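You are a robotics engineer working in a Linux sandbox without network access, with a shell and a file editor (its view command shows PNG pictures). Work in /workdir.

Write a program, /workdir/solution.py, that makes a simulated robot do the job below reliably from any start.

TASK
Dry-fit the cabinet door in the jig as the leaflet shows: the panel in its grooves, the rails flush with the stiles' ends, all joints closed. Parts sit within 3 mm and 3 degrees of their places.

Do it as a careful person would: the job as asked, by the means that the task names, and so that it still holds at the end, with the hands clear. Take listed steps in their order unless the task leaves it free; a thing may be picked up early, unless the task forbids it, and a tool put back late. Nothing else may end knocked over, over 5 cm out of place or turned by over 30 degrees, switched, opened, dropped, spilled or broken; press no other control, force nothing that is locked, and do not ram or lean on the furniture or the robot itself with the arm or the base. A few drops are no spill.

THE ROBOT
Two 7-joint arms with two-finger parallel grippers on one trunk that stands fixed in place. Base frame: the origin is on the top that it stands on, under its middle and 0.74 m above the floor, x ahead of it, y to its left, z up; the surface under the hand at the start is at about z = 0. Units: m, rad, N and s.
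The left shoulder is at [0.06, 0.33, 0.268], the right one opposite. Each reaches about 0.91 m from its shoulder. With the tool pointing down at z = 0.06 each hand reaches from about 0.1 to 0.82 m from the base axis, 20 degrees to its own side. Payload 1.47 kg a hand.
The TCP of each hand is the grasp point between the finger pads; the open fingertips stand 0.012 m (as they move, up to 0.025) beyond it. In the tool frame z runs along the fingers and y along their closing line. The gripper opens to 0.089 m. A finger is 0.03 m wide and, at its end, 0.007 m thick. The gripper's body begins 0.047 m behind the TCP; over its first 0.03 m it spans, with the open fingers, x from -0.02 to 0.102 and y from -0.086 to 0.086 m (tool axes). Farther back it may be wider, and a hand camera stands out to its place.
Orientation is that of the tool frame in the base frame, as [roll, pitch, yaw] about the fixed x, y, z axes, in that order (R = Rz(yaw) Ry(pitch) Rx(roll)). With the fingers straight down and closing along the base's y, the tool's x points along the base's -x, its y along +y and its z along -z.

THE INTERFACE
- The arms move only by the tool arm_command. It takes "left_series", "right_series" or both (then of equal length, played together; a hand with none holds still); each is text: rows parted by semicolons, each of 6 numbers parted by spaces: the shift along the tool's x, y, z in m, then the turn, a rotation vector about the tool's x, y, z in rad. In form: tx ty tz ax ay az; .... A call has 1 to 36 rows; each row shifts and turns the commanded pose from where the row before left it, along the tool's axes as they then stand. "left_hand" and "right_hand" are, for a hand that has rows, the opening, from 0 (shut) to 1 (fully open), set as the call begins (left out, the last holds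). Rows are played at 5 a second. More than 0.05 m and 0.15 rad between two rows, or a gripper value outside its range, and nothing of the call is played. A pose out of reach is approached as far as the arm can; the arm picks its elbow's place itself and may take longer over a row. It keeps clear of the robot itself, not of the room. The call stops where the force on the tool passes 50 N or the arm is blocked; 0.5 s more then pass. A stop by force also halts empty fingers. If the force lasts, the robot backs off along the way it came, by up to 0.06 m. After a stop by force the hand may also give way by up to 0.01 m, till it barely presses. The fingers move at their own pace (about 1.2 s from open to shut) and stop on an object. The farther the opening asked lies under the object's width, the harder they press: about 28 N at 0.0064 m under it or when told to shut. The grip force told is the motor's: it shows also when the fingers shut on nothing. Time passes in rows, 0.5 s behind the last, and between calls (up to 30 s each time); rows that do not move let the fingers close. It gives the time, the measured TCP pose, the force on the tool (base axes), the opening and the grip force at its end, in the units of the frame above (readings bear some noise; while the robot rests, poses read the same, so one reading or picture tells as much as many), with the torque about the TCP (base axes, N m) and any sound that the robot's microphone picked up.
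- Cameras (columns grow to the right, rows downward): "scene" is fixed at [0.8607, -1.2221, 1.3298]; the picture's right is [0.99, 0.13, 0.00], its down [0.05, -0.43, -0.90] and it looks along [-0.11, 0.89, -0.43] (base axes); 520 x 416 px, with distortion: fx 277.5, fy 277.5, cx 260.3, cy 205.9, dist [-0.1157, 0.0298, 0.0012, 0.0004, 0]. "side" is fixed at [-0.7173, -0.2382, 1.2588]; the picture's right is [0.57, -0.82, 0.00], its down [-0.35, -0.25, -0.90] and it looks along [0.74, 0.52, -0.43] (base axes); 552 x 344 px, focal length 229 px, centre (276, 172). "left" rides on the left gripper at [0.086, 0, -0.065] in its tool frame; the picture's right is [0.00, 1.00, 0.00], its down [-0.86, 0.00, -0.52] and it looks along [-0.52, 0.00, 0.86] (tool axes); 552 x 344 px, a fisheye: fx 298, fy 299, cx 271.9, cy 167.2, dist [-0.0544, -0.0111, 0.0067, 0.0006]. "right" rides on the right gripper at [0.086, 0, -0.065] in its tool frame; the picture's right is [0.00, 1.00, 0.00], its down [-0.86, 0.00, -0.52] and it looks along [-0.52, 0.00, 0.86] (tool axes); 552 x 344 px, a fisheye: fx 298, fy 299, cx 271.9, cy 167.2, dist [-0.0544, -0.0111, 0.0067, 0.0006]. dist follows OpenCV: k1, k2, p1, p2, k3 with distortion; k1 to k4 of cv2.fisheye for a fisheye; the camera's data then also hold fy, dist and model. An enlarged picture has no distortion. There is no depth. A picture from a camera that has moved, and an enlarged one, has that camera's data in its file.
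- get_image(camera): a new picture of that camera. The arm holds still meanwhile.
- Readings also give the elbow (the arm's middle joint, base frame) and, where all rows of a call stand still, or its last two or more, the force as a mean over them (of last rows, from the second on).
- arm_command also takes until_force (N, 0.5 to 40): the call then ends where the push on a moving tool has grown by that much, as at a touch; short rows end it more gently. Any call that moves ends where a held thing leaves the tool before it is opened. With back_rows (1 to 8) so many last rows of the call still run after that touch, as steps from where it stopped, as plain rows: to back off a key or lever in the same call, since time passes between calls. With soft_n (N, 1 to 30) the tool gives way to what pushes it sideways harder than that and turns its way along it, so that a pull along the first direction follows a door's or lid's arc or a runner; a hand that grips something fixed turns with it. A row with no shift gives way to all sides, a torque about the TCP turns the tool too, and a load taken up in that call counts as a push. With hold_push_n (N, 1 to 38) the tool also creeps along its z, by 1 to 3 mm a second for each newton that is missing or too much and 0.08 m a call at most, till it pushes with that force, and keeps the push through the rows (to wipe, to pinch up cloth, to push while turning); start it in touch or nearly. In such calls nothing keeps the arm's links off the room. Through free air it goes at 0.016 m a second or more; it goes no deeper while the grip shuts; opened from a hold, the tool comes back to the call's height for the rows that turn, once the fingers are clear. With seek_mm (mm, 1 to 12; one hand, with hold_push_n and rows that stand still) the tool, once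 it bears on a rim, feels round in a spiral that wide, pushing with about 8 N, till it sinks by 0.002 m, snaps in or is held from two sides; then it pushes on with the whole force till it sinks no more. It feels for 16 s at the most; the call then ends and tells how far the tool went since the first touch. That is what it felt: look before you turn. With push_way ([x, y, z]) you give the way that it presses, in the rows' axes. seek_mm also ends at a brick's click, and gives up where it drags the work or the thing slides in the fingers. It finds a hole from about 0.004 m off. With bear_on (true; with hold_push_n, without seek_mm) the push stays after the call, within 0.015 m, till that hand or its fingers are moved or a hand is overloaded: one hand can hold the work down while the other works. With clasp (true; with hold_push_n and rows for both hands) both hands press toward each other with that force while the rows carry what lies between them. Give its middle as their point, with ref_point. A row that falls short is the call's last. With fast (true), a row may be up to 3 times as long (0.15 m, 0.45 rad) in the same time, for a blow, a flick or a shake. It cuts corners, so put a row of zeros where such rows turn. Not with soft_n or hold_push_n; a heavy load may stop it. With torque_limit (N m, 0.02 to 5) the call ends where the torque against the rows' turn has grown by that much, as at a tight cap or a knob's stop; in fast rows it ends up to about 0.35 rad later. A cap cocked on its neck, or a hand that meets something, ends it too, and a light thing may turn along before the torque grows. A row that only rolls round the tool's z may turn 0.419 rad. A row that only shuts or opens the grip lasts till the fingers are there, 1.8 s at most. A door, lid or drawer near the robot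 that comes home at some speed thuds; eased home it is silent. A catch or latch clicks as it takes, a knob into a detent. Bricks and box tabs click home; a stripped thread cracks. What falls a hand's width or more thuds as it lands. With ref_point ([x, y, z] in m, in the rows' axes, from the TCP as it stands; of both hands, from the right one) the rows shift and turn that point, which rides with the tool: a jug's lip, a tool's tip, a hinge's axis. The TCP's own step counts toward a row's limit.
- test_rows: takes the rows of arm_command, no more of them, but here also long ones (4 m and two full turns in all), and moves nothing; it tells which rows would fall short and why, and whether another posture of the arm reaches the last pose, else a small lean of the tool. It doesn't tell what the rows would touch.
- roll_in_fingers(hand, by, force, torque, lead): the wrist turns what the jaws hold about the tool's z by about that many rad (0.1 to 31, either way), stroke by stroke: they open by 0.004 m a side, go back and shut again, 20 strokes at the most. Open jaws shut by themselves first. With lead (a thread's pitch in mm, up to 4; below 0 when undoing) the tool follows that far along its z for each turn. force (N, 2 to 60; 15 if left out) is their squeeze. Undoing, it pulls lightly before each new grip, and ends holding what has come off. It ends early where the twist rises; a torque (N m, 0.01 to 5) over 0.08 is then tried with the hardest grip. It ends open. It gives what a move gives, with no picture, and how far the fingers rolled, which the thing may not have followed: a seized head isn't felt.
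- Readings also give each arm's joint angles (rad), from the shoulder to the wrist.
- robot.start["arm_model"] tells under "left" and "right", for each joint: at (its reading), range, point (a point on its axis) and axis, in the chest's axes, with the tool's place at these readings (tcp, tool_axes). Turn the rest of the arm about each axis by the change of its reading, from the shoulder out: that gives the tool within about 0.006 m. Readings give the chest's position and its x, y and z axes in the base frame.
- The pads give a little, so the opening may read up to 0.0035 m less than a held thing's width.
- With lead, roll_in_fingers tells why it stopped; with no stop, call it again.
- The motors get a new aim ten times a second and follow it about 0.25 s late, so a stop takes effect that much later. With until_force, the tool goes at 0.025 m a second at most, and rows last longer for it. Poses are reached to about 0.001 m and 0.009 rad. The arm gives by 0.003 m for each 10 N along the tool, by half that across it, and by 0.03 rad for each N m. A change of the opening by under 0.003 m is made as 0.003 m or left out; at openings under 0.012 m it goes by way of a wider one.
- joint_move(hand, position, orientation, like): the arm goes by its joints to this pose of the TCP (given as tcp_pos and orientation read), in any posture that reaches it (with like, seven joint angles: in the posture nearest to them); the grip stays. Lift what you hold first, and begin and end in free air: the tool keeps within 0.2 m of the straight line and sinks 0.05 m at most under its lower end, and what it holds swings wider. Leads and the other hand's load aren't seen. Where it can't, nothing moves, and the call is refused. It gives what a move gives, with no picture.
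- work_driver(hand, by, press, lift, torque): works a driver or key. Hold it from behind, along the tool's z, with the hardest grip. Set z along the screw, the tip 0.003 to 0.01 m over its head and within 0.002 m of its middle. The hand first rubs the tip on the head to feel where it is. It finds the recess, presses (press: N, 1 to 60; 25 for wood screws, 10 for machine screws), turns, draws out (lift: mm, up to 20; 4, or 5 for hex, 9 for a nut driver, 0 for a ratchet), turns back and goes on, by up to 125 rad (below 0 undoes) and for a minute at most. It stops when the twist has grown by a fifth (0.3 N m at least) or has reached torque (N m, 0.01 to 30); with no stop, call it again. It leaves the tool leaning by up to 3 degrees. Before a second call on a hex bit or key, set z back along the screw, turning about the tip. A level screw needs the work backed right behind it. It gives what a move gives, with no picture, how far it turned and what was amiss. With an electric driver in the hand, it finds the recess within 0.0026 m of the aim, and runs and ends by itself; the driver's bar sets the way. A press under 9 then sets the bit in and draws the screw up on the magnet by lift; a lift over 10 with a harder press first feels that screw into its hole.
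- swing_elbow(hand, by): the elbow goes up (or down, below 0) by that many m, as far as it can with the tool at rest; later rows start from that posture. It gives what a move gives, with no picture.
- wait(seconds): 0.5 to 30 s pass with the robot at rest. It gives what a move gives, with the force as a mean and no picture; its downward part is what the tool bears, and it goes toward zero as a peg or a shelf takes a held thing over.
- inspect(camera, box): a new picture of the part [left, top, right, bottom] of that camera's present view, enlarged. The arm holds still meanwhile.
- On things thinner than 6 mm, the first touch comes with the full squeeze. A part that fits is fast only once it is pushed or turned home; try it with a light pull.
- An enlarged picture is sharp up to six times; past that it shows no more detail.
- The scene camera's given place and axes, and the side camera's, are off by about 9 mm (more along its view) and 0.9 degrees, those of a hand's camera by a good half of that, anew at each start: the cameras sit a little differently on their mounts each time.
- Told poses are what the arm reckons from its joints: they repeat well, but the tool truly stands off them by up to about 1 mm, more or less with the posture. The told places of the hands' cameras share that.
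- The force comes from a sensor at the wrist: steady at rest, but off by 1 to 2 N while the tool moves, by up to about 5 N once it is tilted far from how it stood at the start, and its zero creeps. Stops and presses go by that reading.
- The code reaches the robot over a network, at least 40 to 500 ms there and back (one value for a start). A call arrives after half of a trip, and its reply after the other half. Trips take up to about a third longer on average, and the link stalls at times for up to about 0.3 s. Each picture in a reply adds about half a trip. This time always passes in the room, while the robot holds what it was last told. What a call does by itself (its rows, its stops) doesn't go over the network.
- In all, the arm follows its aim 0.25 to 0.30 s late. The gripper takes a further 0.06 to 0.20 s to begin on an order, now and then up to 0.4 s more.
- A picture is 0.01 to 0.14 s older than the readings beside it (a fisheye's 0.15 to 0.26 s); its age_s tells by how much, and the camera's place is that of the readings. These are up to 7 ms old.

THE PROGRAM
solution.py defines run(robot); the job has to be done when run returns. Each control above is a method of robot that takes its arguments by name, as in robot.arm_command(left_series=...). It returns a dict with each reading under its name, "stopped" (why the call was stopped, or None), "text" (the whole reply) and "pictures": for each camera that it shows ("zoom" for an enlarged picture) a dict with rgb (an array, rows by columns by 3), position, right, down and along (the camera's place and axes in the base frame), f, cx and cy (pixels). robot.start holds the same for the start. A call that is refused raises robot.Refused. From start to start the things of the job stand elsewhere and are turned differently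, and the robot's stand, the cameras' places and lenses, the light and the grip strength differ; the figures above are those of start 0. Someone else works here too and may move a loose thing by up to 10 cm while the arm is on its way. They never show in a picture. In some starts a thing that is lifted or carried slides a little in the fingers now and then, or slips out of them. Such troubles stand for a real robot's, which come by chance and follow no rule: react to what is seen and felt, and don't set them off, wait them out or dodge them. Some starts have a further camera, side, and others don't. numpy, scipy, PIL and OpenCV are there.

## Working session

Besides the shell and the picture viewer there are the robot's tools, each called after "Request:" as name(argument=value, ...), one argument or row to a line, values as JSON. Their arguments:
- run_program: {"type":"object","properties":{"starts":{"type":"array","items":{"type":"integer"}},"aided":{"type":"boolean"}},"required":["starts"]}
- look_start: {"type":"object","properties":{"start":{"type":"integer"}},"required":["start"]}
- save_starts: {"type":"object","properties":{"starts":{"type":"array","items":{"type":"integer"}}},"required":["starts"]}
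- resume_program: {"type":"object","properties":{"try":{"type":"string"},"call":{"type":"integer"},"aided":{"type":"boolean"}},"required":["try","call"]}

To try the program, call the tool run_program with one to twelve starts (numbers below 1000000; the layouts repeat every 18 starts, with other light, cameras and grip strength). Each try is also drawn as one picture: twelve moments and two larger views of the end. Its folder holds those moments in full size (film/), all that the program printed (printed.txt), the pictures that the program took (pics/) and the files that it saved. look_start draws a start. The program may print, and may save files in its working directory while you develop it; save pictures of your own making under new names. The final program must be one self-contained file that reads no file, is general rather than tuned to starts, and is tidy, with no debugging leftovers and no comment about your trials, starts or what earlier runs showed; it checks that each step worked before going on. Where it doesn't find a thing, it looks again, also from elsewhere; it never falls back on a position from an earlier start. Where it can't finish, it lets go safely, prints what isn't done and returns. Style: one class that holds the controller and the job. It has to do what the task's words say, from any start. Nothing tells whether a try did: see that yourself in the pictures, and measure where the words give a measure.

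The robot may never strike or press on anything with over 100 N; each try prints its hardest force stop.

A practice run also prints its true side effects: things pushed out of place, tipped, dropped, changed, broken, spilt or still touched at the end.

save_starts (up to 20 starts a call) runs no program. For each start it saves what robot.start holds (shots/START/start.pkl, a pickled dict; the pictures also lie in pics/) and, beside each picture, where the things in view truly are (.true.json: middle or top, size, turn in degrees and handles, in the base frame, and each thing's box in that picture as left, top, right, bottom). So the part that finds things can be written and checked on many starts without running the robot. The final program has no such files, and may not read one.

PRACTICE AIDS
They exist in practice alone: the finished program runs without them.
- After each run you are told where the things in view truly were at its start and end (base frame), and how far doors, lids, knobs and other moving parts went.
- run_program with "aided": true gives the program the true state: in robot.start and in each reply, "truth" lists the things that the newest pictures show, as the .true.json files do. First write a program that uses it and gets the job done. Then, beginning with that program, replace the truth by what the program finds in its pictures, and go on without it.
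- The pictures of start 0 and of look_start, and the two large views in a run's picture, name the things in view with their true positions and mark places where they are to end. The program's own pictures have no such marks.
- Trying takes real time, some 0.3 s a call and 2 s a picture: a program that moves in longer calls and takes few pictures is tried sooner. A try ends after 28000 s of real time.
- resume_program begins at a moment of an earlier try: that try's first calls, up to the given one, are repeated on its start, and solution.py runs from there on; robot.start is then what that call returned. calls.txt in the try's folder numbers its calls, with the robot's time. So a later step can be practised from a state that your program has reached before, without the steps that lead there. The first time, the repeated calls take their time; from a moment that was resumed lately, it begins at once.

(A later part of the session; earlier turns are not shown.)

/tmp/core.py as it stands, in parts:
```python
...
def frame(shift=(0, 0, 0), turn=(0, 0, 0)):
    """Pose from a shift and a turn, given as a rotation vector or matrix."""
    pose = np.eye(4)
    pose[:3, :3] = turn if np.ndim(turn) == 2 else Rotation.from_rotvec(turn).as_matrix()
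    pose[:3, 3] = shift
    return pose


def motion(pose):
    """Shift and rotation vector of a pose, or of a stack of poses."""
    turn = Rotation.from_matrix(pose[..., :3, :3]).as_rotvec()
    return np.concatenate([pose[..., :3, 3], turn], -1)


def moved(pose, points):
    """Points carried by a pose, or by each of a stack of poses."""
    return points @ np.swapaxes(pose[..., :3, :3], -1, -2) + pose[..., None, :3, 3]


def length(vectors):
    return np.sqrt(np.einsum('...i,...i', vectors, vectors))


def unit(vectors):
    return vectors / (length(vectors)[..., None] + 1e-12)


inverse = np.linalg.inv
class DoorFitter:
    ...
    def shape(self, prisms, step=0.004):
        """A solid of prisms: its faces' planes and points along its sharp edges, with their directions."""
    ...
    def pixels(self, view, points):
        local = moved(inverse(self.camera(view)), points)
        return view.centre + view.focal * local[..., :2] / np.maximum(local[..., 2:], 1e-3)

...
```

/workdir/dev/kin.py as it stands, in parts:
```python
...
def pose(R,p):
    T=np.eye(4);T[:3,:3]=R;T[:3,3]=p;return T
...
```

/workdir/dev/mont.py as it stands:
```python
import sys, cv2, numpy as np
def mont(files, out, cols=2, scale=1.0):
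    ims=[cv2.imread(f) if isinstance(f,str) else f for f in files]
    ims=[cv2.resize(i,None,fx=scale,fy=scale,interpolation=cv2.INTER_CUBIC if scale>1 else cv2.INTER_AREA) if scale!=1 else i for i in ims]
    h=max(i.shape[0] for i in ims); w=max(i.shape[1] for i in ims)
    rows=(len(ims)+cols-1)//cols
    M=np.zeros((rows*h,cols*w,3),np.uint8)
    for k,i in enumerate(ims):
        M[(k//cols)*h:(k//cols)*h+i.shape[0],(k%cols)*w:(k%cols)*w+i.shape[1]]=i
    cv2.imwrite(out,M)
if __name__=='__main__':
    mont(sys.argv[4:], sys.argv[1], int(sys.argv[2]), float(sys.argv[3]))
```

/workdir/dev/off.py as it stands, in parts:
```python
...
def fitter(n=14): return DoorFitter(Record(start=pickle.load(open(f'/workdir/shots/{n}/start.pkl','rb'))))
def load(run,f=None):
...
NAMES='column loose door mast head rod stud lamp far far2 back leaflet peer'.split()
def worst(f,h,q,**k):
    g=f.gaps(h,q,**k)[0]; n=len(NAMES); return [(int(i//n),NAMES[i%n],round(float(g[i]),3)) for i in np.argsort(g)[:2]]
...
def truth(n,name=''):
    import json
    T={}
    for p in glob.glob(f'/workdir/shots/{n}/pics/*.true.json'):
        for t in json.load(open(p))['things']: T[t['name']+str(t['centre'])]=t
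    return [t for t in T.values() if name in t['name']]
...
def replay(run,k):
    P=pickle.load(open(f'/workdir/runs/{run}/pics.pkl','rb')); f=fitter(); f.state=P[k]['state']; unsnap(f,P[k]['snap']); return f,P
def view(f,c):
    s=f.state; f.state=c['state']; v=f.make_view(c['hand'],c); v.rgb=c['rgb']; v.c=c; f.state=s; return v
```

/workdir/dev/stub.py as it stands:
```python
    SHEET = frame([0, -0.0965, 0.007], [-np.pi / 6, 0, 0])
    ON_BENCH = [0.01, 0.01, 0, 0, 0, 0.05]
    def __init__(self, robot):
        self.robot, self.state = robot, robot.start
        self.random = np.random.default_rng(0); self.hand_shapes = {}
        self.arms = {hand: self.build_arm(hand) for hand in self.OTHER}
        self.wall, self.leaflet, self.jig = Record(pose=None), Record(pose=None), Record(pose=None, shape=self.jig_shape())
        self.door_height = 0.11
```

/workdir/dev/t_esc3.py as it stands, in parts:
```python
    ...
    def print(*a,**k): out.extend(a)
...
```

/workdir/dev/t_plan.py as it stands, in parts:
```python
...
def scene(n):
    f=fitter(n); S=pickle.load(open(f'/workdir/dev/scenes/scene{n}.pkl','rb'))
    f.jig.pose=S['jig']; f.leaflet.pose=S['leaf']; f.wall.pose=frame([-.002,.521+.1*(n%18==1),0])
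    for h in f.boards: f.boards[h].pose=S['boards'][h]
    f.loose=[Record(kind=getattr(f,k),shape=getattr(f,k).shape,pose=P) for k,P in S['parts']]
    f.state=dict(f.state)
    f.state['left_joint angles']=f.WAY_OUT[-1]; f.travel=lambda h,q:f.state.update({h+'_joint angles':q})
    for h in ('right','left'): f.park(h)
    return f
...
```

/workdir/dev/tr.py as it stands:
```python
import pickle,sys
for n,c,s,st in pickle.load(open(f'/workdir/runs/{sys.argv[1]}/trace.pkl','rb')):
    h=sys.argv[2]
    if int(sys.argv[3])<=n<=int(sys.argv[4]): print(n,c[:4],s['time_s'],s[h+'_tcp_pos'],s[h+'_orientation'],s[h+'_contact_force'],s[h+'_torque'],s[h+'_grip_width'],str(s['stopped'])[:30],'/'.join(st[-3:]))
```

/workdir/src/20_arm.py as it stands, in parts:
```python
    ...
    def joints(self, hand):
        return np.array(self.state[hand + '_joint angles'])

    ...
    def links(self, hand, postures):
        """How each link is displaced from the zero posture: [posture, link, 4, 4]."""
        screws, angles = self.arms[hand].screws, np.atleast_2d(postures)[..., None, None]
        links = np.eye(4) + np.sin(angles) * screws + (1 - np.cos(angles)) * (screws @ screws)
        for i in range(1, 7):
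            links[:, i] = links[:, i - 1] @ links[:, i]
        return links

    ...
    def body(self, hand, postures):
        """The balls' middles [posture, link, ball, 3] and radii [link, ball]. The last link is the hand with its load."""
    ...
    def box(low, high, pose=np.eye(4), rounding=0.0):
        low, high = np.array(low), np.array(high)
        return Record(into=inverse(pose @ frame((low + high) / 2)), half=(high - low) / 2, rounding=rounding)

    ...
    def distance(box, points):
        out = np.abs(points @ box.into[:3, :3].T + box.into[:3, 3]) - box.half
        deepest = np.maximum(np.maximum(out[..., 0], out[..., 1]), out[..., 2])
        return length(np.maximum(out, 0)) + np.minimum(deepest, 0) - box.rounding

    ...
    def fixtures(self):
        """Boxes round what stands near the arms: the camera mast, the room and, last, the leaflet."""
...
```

```bash
cd /workdir; grep -h -A1 "lower" runs/032_*/log.txt | grep -B1 -E "check (panel|bottom|top)" | grep -v '^--' | sed -E 's/<[0-9]+>//g; s/\] \[[-0-9., ]+\] \[[-0-9., ]+\]/]/' | paste - - | sort -k12,13 | cut -c1-130; cat > /tmp/a.py <<'E'
from off import *
from builtins import print
for run,k,h,q in (('032_start0',40,'left',[1.477, 1.356, -2.391, 2.885, 1.435, 2.442, 2.578]),('032_start0',40,'left',[1.429, 1.333, -2.374, 2.831, 1.457, 2.447, 2.583]),('032_start0',40,'left',[1.497, 1.33, -2.398, 2.883, 1.422, 2.41, 2.576])):
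    f,P=replay(run,k); print(worst(f,h,np.array(q)))
    m,r=f.body(h,np.array(q))
    for l in (1,2,3): print(l,[(tuple((1000*p).round().astype(int).tolist()),round(1000*a)) for p,a in zip(moved(inverse(f.wall.pose),m[0,l,:len(f.LINKS[l])]),r[l])])
E
dev/py /tmp/a.py; python3 dev/tr.py 032_start0 left 283 286 | cut -c1-170;  python3 dev/tr.py 032_start5 right 38 44 | cut -c1-170
```

```text
   lower 0 0 [1.9 -0.6 -0.7|1 -2 2] False	   check panel 0.62 [-0.0 -0.2 0.2|1 -6 0]
   lower 0 0 [-1.4 -0.0 1.7|-0 -1 0] False	   check panel 0.66 [-0.5 0.1 -1.0|-0 0 0]
   lower 0 0 [1.5 -0.4 -0.8|1 4 0] True	   check panel 0.68 [-0.3 0.0 0.3|-0 -4 -0]
   lower 0 0 [-0.8 0.3 0.1|-2 2 2] True	   check panel 0.72 [0.2 0.0 -0.9|-0 0 0]
   lower 0 0 [1.3 -0.6 0.5|3 -2 -0] True	   check panel 0.73 [-0.2 -0.1 -0.3|0 -1 -0]
   lower 0 0 [-0.5 -0.5 -1.1|3 -6 4] True	   check panel 0.75 [-0.3 0.0 0.2|-0 -1 -0]
   lower 0 0 [-0.4 -0.2 -1.3|4 -1 -2] True	   check panel 0.75 [-0.4 -0.1 0.3|0 2 -0]
   lower 0 0 [-0.3 0.0 0.0|2 3 2] False	   check panel 0.77 [0.2 -0.0 0.1|0 2 0]
   lower 0 0 [-0.6 -0.4 -0.0|2 -1 1] False	   check panel 0.79 [-0.7 0.1 -0.5|-0 5 -0]
   lower 0 0 [-2.4 -0.1 0.5|1 2 3] False	   check panel 0.83 [0.0 -0.0 -0.1|0 2 0]
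   lower 0 0 [0.2 0.0 0.0|-7 -2 0] True	   check bottom stile 0.73 [-0.9 0.1 -1.2|-0 4 0]
   lower 0 0 [-0.7 -0.7 0.2|5 2 1] True	   check bottom stile 0.76 [0.7 -0.3 -1.0|0 -4 0]
   lower 0 0 [-0.4 0.1 -0.0|0 1 1] True	   check bottom stile 0.78 [0.2 -0.2 -0.2|0 2 -0]
   lower 0 0 [-0.1 -0.3 -0.3|-1 -1 -3] True	   check bottom stile 0.79 [0.4 -0.2 -0.7|0 -4 0]
   lower 0 0 [0.2 -0.3 -0.4|4 1 4] True	   check bottom stile 0.81 [0.1 -0.2 0.4|0 -3 -0]
   lower 0 0 [-0.8 0.7 -0.9|2 10 7] True	   check bottom stile 0.82 [1.1 0.1 -0.7|-0 -0 -0]
   lower 0 0 [0.3 -0.1 0.3|2 -0 -1] True	   check bottom stile 0.82 [-0.4 -0.2 0.1|0 3 -0]
   lower 0 0 [0.3 0.3 0.1|1 -5 1] True	   check bottom stile 0.82 [-0.2 0.1 -0.8|-0 1 -1]
   lower 0 0 [0.2 0.4 0.3|2 -4 3] False	   check top stile 0.83 [0.2 0.2 0.8|0 -4 0]
   lower 0 0 [0.7 -0.8 -1.1|0 -1 -0] False	   check top stile 0.83 [-0.6 0.1 -0.7|0 2 0]
   lower 0 0 [0.5 -0.5 0.0|-1 3 1] True	   check top stile 0.85 [-0.4 0.1 0.2|0 -2 0]
   lower 0 0 [0.5 0.0 0.6|5 1 -4] True	   check bottom stile 0.85 [0.9 -0.1 -0.5|0 0 0]
   lower 0 0 [0.0 -0.2 -0.0|-4 -3 2] False	   check top stile 0.86 [0.0 0.1 0.3|0 2 0]
   lower 0 0 [-0.2 0.1 -0.3|-8 -2 5] True	   check top stile 0.87 [-0.2 -0.0 -0.3|-0 -0 0]
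   lower 0 0 [-0.4 -0.5 0.6|-3 -4 3] True	   check top stile 0.88 [-0.4 -0.1 0.5|-0 -3 1]
   lower 0 0 [0.3 -1.0 0.2|0 1 6] False	   check top stile 0.88 [-0.0 0.2 0.1|0 -1 -0]
   lower 0 0 [0.3 0.9 -0.1|-4 -2 -2] False	   check top stile 0.88 [0.0 0.0 0.5|0 -1 -0]
   lower 0 0 [-0.6 -0.5 -0.0|-2 -1 5] True	   check top stile 0.89 [0.7 -0.0 -0.1|-0 -0 -0]
   lower 0 0 [-0.6 0.4 -0.4|-3 1 -1] False	   check top stile 0.9 [-0.1 0.3 0.5|0 -3 0]
[(6, 'leaflet', 0.025), (1, 'leaflet', 0.035)]
1 [((79, -355, 305), 43), ((84, -411, 317), 42), ((147, -468, 341), 38), ((95, -457, 395), 41)]
2 [((70, -456, 416), 40), ((75, -409, 437), 36), ((130, -374, 472), 39), ((183, -383, 424), 43), ((189, -310, 422), 43)]
3 [((191, -280, 421), 42), ((160, -193, 387), 32), ((164, -121, 383), 37)]
[(1, 'leaflet', 0.036), (6, 'leaflet', 0.042)]
1 [((87, -353, 309), 43), ((94, -409, 322), 42), ((160, -462, 347), 38), ((109, -452, 401), 41)]
2 [((84, -452, 423), 40), ((88, -405, 444), 36), ((144, -370, 479), 39), ((196, -378, 430), 43), ((201, -305, 429), 43)]
3 [((204, -275, 429), 42), ((172, -188, 395), 32), ((176, -115, 393), 37)]
[(6, 'leaflet', 0.025), (2, 'rod', 0.034)]
1 [((75, -354, 309), 43), ((79, -410, 323), 42), ((141, -467, 349), 38), ((89, -454, 402), 41)]
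2 [((64, -452, 423), 40), ((69, -405, 443), 36), ((125, -370, 478), 39), ((178, -381, 430), 43), ((185, -309, 426), 43)]
3 [((188, -279, 425), 42), ((159, -192, 389), 32), ((164, -120, 383), 37)]
283 swin 635.3 [0.3388, 0.2475, 0.2605] [-2.074, -0.168, -2.632] [0.7, -1.3, -1.3] [-0.04, -0.04, 0.01] 0.0888 None travel/follow/swing
284 arm_ 636.4 [0.3296, 0.2403, 0.2557] [-2.07, -0.159, -2.64] [0.9, -1.6, -1.6] [-0.08, -0.04, 0.01] 0.0888 None travel/follow/play
285 swin 637.4 [0.3294, 0.2402, 0.2556] [-2.07, -0.161, -2.642] [0.9, -1.4, -1.2] [-0.04, -0.02, 0.01] 0.0888 None travel/follow/swing
286 wait 638.5 [0.3294, 0.2402, 0.2556] [-2.07, -0.161, -2.642] [0.9, -1.2, -1.4] [-0.08, -0.03, -0.01] 0.0888 None gauge/door_views/picture
38 swin 105.8 [0.1542, 0.046, 0.3819] [2.597, -0.072, 1.524] [-0.2, 0.2, 0.4] [-0.05, 0.02, 0.05] 0.0888 None travel/follow/swing
39 arm_ 106.9 [0.155, 0.0397, 0.345] [2.618, -0.004, 1.541] [-0.3, -0.1, 0.1] [0.0, 0.0, 0.07] 0.0888 None travel/follow/play
40 arm_ 109.9 [0.1255, 0.0387, 0.2541] [2.616, 0.005, 1.539] [-0.3, 0.2, 0.1] [-0.04, -0.01, 0.04] 0.06 None bring_leaflet/slide_leaflet/play
41 arm_ 111.5 [0.1245, 0.0395, 0.255] [2.62, -0.002, 1.54] [-0.4, 0.0, 0.1] [-0.01, -0.01, 0.14] 0.0032 None bring_leaflet/slide_leaflet/play
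42 arm_ 114.4 [0.1373, -0.0173, 0.2643] [2.613, -0.03, 1.58] [0.6, 6.2, -4.8] [-0.07, 0.07, 0.16] 0.0028 stopped in row 11 (right hand) bring_leaflet/slide_leaflet/play
43 arm_ 116.1 [0.143, -0.0532, 0.2546] [2.616, 0.004, 1.58] [0.0, 0.3, 0.4] [-0.06, 0.05, 0.04] 0.0604 None bring_leaflet/slide_leaflet/play
44 arm_ 118.6 [0.1714, -0.0534, 0.3454] [2.62, -0.005, 1.58] [0.0, 0.2, 0.2] [-0.05, 0.03, 0.04] 0.0604 None bring_leaflet/slide_leaflet/play
```

```bash
cd /workdir && ls runs/032_start0/film; grep -n -m3 "leant" runs/032_start0/printed.txt; sed -n '283,285p' runs/032_start0/calls.txt | cut -c1-300; cat > /tmp/a.py <<'E'
from off import *
from builtins import print
f,P=replay('032_start0',40)
ims=[]
for k,c in enumerate(P):
    if 280<c['call']<305 or 675<c['call']<690: print(k,c['call'],c['hand'],c['stack'][-4:],[(t['name'],t['centre'],t.get('yaw')) for t in c['truth'] or [] if 'leaf' in t['name']] if isinstance(c['truth'],list) else c['truth'])
print(motion(f.leaflet.pose))
print({t['name']:(t['centre'],t['size']) for t in truth(0)})
E
dev/py /tmp/a.py
```

```text
00_0s.png
01_58s.png
02_111s.png
03_180s.png
04_287s.png
05_449s.png
06_617s.png
07_856s.png
08_1072s.png
09_1344s.png
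10_1576s.png
11_1860s.png
1:!! 284 arm_command the left upper arm leant on something, up to 13 N [1.477, 1.356, -2.391, 2.885, 1.435, 2.442, 2.578]
2:!! 285 swing_elbow the left upper arm leant on something, up to 5 N [1.477, 1.356, -2.391, 2.885, 1.435, 2.442, 2.578]
3:!! 286 wait the left upper arm leant on something, up to 5 N [1.477, 1.356, -2.391, 2.885, 1.435, 2.442, 2.578]
283 635.3 s swing_elbow
284 636.4 s arm_command
285 637.4 s swing_elbow
30 287 right ['lower', 'line_up', 'gauge', 'door_views'] [('leaflet', [0.197, 0.042, 0.133], 81.0)]
31 288 left ['lower', 'line_up', 'gauge', 'door_views'] [('leaflet', [0.197, 0.042, 0.133], 81.0)]
32 291 right ['lower', 'line_up', 'gauge', 'door_views'] [('leaflet', [0.197, 0.042, 0.133], 81.0)]
33 292 left ['lower', 'line_up', 'gauge', 'door_views'] [('leaflet', [0.197, 0.042, 0.133], 81.0)]
34 301 right ['assemble', 'fill', 'set_in', 'door_views'] [('leaflet', [0.197, 0.042, 0.133], 81.0)]
35 302 left ['assemble', 'fill', 'set_in', 'door_views'] [('leaflet', [0.197, 0.042, 0.133], 81.0)]
66 685 right ['lower', 'line_up', 'gauge', 'door_views'] [('leaflet', [0.199, 0.041, 0.133], 81.0)]
67 686 left ['lower', 'line_up', 'gauge', 'door_views'] [('leaflet', [0.199, 0.041, 0.133], 81.0)]
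68 689 right ['lower', 'line_up', 'gauge', 'door_views'] [('leaflet', [0.199, 0.041, 0.133], 81.0)]
[ 0.1977  0.0378 -0.      0.     -0.      1.3993]
{'door jig': ([0.466, 0.02, 0.055], [0.29, 0.14, 0.11]), 'grooved stile': ([0.518, -0.283, 0.038], [0.24, 0.019, 0.057]), 'tenoned rail': ([0.362, 0.337, 0.015], [0.057, 0.019, 0.095]), 'thin door panel': ([0.43, 0.389, 0.056], [0.144, 0.006, 0.094]), 'leaflet': ([0.197, 0.043, 0.133], [0.42, 0.193, 0.265]), 'rail board': ([0.475, 0.386, 0.012], [0.19, 0.17, 0.023]), 'stile board': ([0.518, -0.248, 0.011], [0.15, 0.26, 0.021])}
```

```bash
cd /workdir && python3 - <<'E'
import cv2,glob,numpy as np
a=cv2.imread('start0/pics/000_side.png'); b=cv2.imread(sorted(glob.glob('runs/032_start0/film/04*'))[0]); print(a.shape,b.shape)
a=cv2.imread('shots/0/pics/000_side.png')
a=cv2.resize(a[170:344,230:430],None,fx=4,fy=4,interpolation=cv2.INTER_CUBIC)
h,w=b.shape[:2]; b=cv2.resize(b[int(.3*h):int(.8*h),int(.05*w):int(.55*w)],(870,696),interpolation=cv2.INTER_CUBIC)
cv2.imwrite('/tmp/m.png',np.hstack([a,b]))
E
```

```text
(344, 552, 3) (400, 640, 3)
```

View /tmp/m.png

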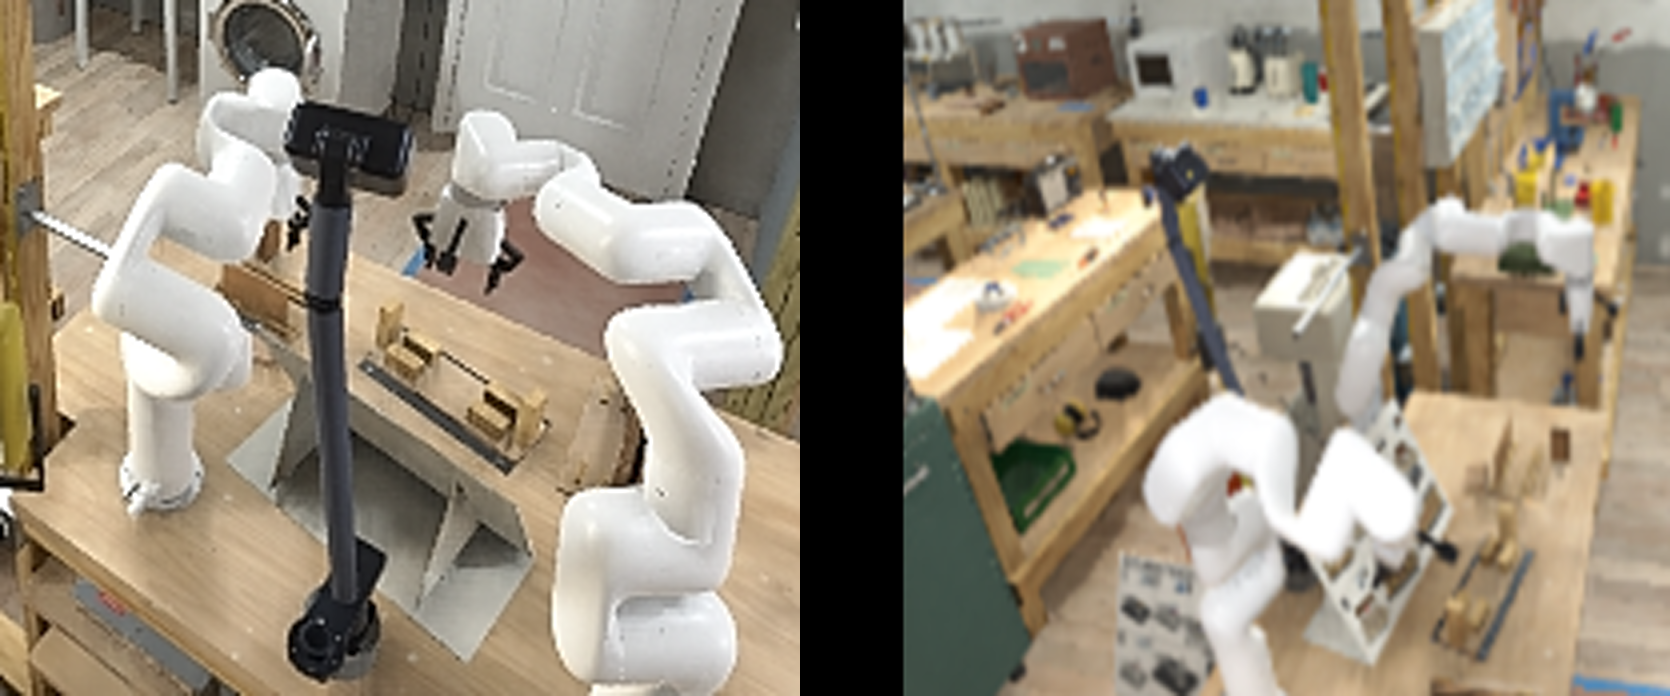

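```bash
cd /workdir && cat > /tmp/a.py <<'E'
from off import *
from builtins import print
f,P=replay('032_start0',40)
L=frame([.197,.042,0],[0,0,np.radians(81)])
pts=moved(L@f.SHEET,np.c_[np.linspace(-.21,.21,85),np.zeros(85),np.full(85,.299)])
for q in ([1.477, 1.356, -2.391, 2.885, 1.435, 2.442, 2.578],[1.429, 1.333, -2.374, 2.831, 1.457, 2.447, 2.583],[1.497, 1.33, -2.398, 2.883, 1.422, 2.41, 2.576]):
    m,r=f.body('left',np.array(q)); K=f.links('left',np.array(q))[0]
    for l in (0,1,2):
        d=cdist(m[0,l],pts)-r[l][:,None]; i,j=np.unravel_index(d.argmin(),d.shape)
        print(l,round(d.min(),3),pts[j],(moved(inverse(K[l+1]),pts[j:j+1])[0]-f.arms['left'].foot)*[1,-1,1])
T=pickle.load(open('/workdir/runs/032_start0/trace.pkl','rb'))
s=[t for t in T if t[0]==286][0][2]; print(s['left_elbow'], moved(f.links('left',np.array(s['left_joint angles']))[:,2],f.arms['left'].elbow))
E
dev/py /tmp/a.py
```

```text
0 0.056 [0.1681 0.1984 0.2659] [ 0.0321 -0.0953  0.4054]
1 0.03 [0.1501 0.0849 0.2659] [0.0047 0.087  0.5143]
2 0.113 [0.1634 0.1688 0.2659] [0.1047 0.0904 0.6788]
0 0.051 [0.1689 0.2034 0.2659] [ 0.0352 -0.0899  0.4043]
1 0.03 [0.1533 0.1046 0.2659] [0.0005 0.0836 0.4972]
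2 0.119 [0.1611 0.154  0.2659] [0.1183 0.0864 0.6557]
0 0.059 [0.1681 0.1984 0.2659] [ 0.0352 -0.0981  0.4027]
1 0.038 [0.1501 0.0849 0.2659] [0.0031 0.0948 0.5114]
2 0.117 [0.1666 0.1886 0.2659] [0.1053 0.096  0.701 ]
[0.122, 0.0557, 0.3679] [[[0.1216 0.0565 0.368 ]]]
```

```bash
cd /workdir && cat > dev/t_hull.py <<'E'
from off import *
from builtins import print
S=unit(np.random.default_rng(0).normal(size=(400,3)))
ims=[]
for a in sys.argv[1:]:
    run,k=a.split(':'); f,P=replay(run,int(k)); v=view(f,P[int(k)]); h=f.OTHER[P[int(k)]['hand']]
    m,r=f.body(h,f.joints(h)); im=np.ascontiguousarray(v.rgb[:,:,::-1])
    for l,c in enumerate([(255,0,0),(0,0,255),(0,160,0),(255,0,255),(0,200,200)]):
        p=f.pixels(v,(m[0,l,:,None]+r[l][:,None,None]*S).reshape(-1,3))
        cv2.polylines(im,[cv2.convexHull(np.clip(p,-3000,3000).astype(np.int32))],True,c,1,cv2.LINE_AA)
    ims.append(im)
cv2.imwrite('/tmp/m.png',np.vstack([np.hstack(ims[i:i+3]) for i in range(0,len(ims),3)]))
E
dev/py dev/t_hull.py 032_start0:6 032_start0:7 032_start14:6 032_start14:7 032_start1:6 032_start17:7
```

```text
(no output)
```

View /tmp/m.png

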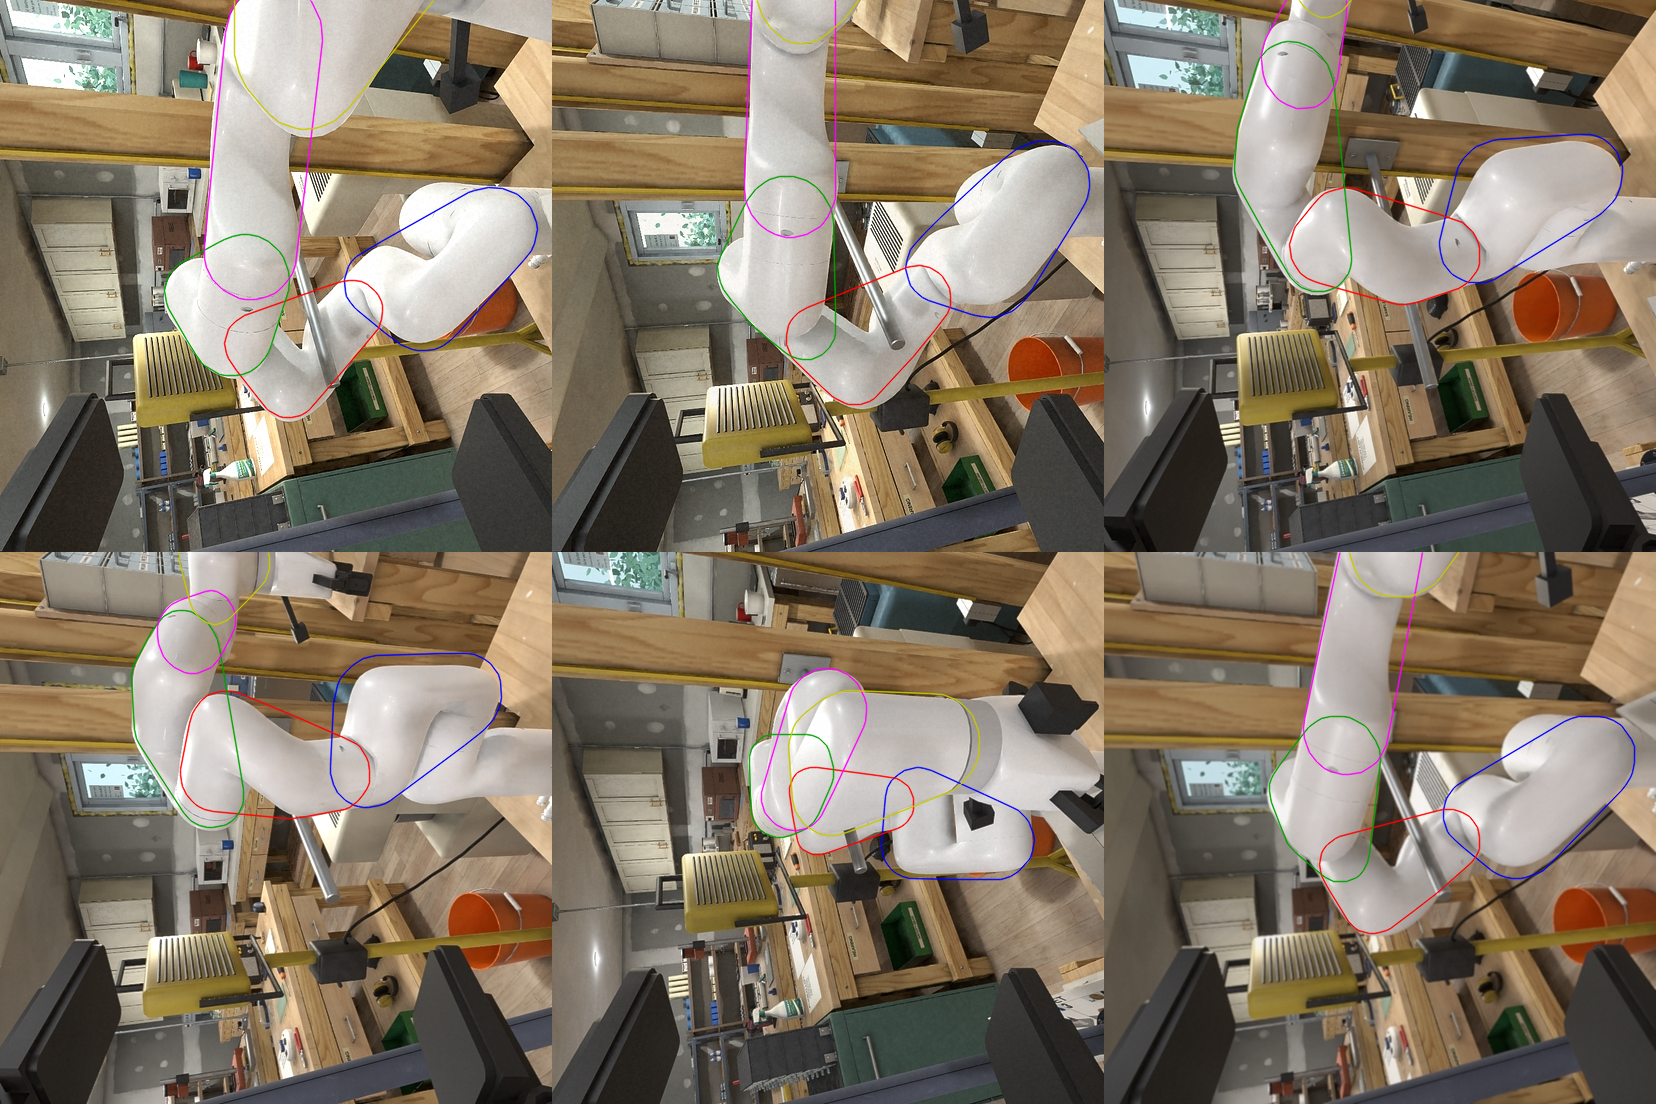

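```bash
cd /workdir && cat > dev/t_contacts.py <<'E'
from off import *
from builtins import print
import re,ast
for d in sorted(glob.glob('/workdir/runs/02[4-9]_*')+glob.glob('/workdir/runs/0[3-9]*_*')):
    run=d.split('/')[-1]
    if len(sys.argv)>1 and not run.startswith(tuple(sys.argv[1:])) or not os.path.exists(d+'/log.txt'): continue
    E=re.findall(r'!! (\d+) \w+ the (\w+) ([\w ]+) leant on something, up to (\d+) N (\[.*\])',open(d+'/log.txt').read())
    if not E: continue
    P=pickle.load(open(d+'/pics.pkl','rb')); f=fitter(); last=np.zeros(7)
    for n,h,part,N,q in E:
        q=np.array(ast.literal_eval(q))
        if length(q-last)<.03: continue
        last=q; k=min([k for k,c in enumerate(P) if c['call']>int(n)],default=-1); f.state=P[k]['state']; S=P[k]['snap']; f.jig.pose,f.leaflet.pose,f.wall.pose=S['jig'],S['leaf'],S['wall']
        if f.wall.pose is None: print(run,n,h,part,N,q); continue
        pts={'leaf':moved(f.leaflet.pose@f.SHEET,np.c_[np.linspace(-.21,.21,85),np.zeros(85),np.full(85,.299)]),
             'stud':moved(f.wall.pose,np.array([(x,y,z) for z in np.arange(.1,.8,.005) for x,y in [(.045,y) for y in np.arange(.008,.1,.008)]+[(x,.008) for x in np.arange(-.045,.045,.008)]])),
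             'rod':moved(f.wall.pose,np.array([(0,y,.46) for y in np.arange(-.375,0,.005)]))}
        m,r=f.body(h,q); K=f.links(h,q)[0]; R=[]
        for name,X in pts.items():
            for l in range(6):
                D=cdist(m[0,l],X)-r[l][:,None]-.009*(name=='rod'); i,j=np.unravel_index(D.argmin(),D.shape)
                R.append((round(D.min()*1000),l,name,((moved(inverse(K[l+1]),X[j:j+1])[0]-f.arms[h].foot)*[1000,-1000 if h=='left' else 1000,1000]).round().astype(int).tolist()))
        print(run,n,h,part,N,q[:4].round(2),*sorted(R)[:2])
E
dev/py dev/t_contacts.py
```

```text
024_start0 535 left upper arm 19 [-0.04  1.01 -0.    0.91] (-1, 0, 'leaf', [64, 79, 367]) (83, 1, 'leaf', [64, 80, 367])
024_start0 538 left upper arm 18 [ 0.08  0.88 -0.04  1.13] (16, 0, 'leaf', [81, 76, 363]) (87, 1, 'leaf', [79, 69, 364])
024_start1 356 left upper arm 52 [ 0.87 -0.06 -1.67  2.35] (2, 1, 'rod', [-36, -40, 463]) (21, 0, 'rod', [17, 85, 459])
024_start1 357 left upper arm 34 [ 0.98  0.22 -1.84  2.25] (19, 0, 'rod', [-37, 78, 457]) (34, 1, 'rod', [-54, -66, 454])
024_start2 1021 left upper arm 44 [-1.4   0.73  2.36  2.44] (32, 1, 'stud', [-64, 16, 531]) (42, 1, 'rod', [-28, 93, 486])
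024_start2 1022 left upper arm 33 [-1.32  0.67  2.21  2.26] (48, 1, 'stud', [-83, 10, 533]) (50, 1, 'rod', [-54, 86, 484])
024_start2 1025 left upper arm 29 [-1.45  0.72  2.4   2.46] (28, 1, 'stud', [-61, 6, 532]) (34, 1, 'rod', [-26, 85, 489])
024_start2 1027 left upper arm 47 [-1.42  0.73  2.37  2.46] (30, 1, 'stud', [-62, 12, 532]) (39, 1, 'rod', [-27, 90, 487])
024_start2 1028 left upper arm 34 [-1.35  0.67  2.26  2.28] (45, 1, 'stud', [-78, 10, 534]) (47, 1, 'rod', [-42, 90, 479])
024_start2 1031 left upper arm 31 [-1.38  0.69  2.35  2.4 ] (39, 1, 'stud', [-73, 13, 532]) (43, 1, 'rod', [-34, 91, 483])
024_start2 1035 left upper arm 52 [-1.4   0.73  2.36  2.43] (32, 1, 'stud', [-65, 13, 531]) (41, 1, 'rod', [-29, 91, 486])
024_start2 1036 left upper arm 34 [-1.32  0.66  2.21  2.26] (49, 1, 'rod', [-55, 84, 484]) (49, 1, 'stud', [-83, 8, 533])
025_start7 841 left forearm 14 [ 1.8   1.29 -2.31  2.7 ] (-11, 2, 'rod', [56, -108, 625]) (40, 1, 'rod', [76, -108, 502])
025_start7 846 left forearm 10 [ 1.78  1.17 -1.64  2.91] (38, 2, 'rod', [128, -106, 591]) (42, 3, 'leaf', [21, -91, 779])
031_start1 116 left upper arm 37 [-0.19  0.42 -0.13  1.32] (-17, 0, 'leaf', [31, 93, 279]) (73, 0, 'rod', [-144, 55, 414])
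031_start17 102 left forearm 37 [-1.38 -1.17  0.48  1.65] (9, 2, 'rod', [102, -75, 592]) (12, 1, 'rod', [80, -75, 509])
031_start17 103 left forearm 11 [-1.16 -1.21  0.42  1.7 ] (23, 1, 'rod', [110, -37, 506]) (23, 2, 'rod', [99, -37, 625])
031_start17 107 left forearm 30 [-1.4  -1.18  0.48  1.66] (11, 2, 'rod', [103, -79, 593]) (17, 1, 'rod', [80, -79, 508])
031_start17 108 left forearm 5 [-1.17 -1.21  0.4   1.71] (23, 2, 'rod', [99, -37, 626]) (24, 1, 'rod', [110, -37, 506])
031_start17 115 left forearm 39 [-1.4  -1.17  0.48  1.66] (10, 2, 'rod', [103, -78, 593]) (15, 1, 'rod', [80, -78, 508])
031_start17 116 left forearm 44 [-1.16 -1.21  0.4   1.72] (23, 2, 'rod', [98, -36, 626]) (24, 1, 'rod', [110, -36, 506])
031_start17 121 left forearm 39 [-1.36 -1.18  0.48  1.65] (12, 2, 'rod', [103, -73, 598]) (15, 1, 'rod', [85, -73, 508])
031_start6 39 right upper arm 16 [ 1.86 -1.05 -0.01  2.84] (20, 5, 'leaf', [-84, 2, 1138]) (72, 0, 'leaf', [14, -49, 240])
031_start6 40 right upper arm 9 [ 1.86 -1.06 -0.    2.86] (10, 5, 'leaf', [-87, -3, 1128]) (72, 0, 'leaf', [14, -49, 240])
031_start6 57 right upper arm 15 [ 1.9  -1.05 -0.04  2.83] (22, 5, 'leaf', [-79, 2, 1138]) (72, 0, 'leaf', [13, -50, 242])
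031_start6 58 right upper arm 9 [ 1.9  -1.04 -0.02  2.85] (10, 5, 'leaf', [-86, -4, 1128]) (72, 0, 'leaf', [13, -50, 242])
031_start6 87 right upper arm 14 [ 1.91 -1.06 -0.05  2.83] (21, 5, 'leaf', [-84, 3, 1139]) (72, 0, 'leaf', [12, -50, 242])
031_start6 88 right upper arm 9 [ 1.9  -1.04 -0.02  2.86] (10, 5, 'leaf', [-87, -5, 1128]) (72, 0, 'leaf', [13, -50, 242])
032_start0 284 left upper arm 13 [ 1.48  1.36 -2.39  2.88] (31, 1, 'leaf', [5, 88, 518]) (40, 2, 'rod', [70, -160, 634])
032_start0 680 left upper arm 13 [ 1.43  1.33 -2.37  2.83] (31, 1, 'leaf', [2, 85, 496]) (50, 2, 'rod', [85, -164, 630])
032_start0 682 left upper arm 27 [ 1.46  1.36 -2.39  2.88] (28, 1, 'leaf', [3, 84, 519]) (45, 2, 'rod', [73, -164, 636])
032_start0 683 left upper arm 16 [ 1.5   1.33 -2.4   2.88] (32, 2, 'rod', [70, -153, 629]) (39, 1, 'leaf', [3, 96, 515])
032_start5 42 right upper arm 38 [-0.12  1.08  2.29  2.42] (-25, 0, 'leaf', [35, 76, 329]) (29, 5, 'leaf', [-100, -1, 1149])
032_start5 43 right upper arm 22 [-0.19  1.15  2.35  2.51] (-29, 0, 'leaf', [28, 81, 326]) (18, 5, 'leaf', [-101, -1, 1138])
```

```bash
cd /workdir; cat > /tmp/a.py <<'E'
from off import *
from builtins import print
for d in sorted(glob.glob('/workdir/runs/03[12]_*')):
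    run=d.split('/')[-1]; f,P=replay(run,-1); T=pickle.load(open(d+'/trace.pkl','rb')); out=[]
    last=max([t[0] for t in T if 'slide_leaflet' in t[3]],default=0)
    for h in ('left','right'):
        Q=np.array([t[2][h+'_joint angles'] for t in T]); N=np.array([t[0] for t in T]); K=f.links(h,Q)[:,2]
        c=moved(K,f.arms[h].foot+np.array([[-.005,.025*(1 if h=='right' else -1),.52]]))[:,0]
        B=f.fixtures(); B[3]=f.box([-0.045, 0.008, 0], [0.045, 0.09, 2], f.wall.pose)
        for b,name in zip(B,NAMES[3:]):
            g=f.distance(b,c)-.062
            if name=='leaflet': g[N<=last]=1
            if g.min()<.008: out.append((h[0],name,round(g.min()*1000),int(N[g.argmin()])))
    if out: print(run,*out)
E
dev/py /tmp/a.py
```

```text
031_start16 ('l', 'leaflet', 4, 535)
032_start0 ('l', 'leaflet', -11, 680)
032_start12 ('l', 'leaflet', -2, 450)
032_start14 ('l', 'leaflet', 6, 264)
032_start2 ('l', 'rod', 0, 831) ('l', 'stud', 4, 586)
032_start5 ('l', 'leaflet', 0, 344)
032_start6 ('l', 'leaflet', 6, 445)
```

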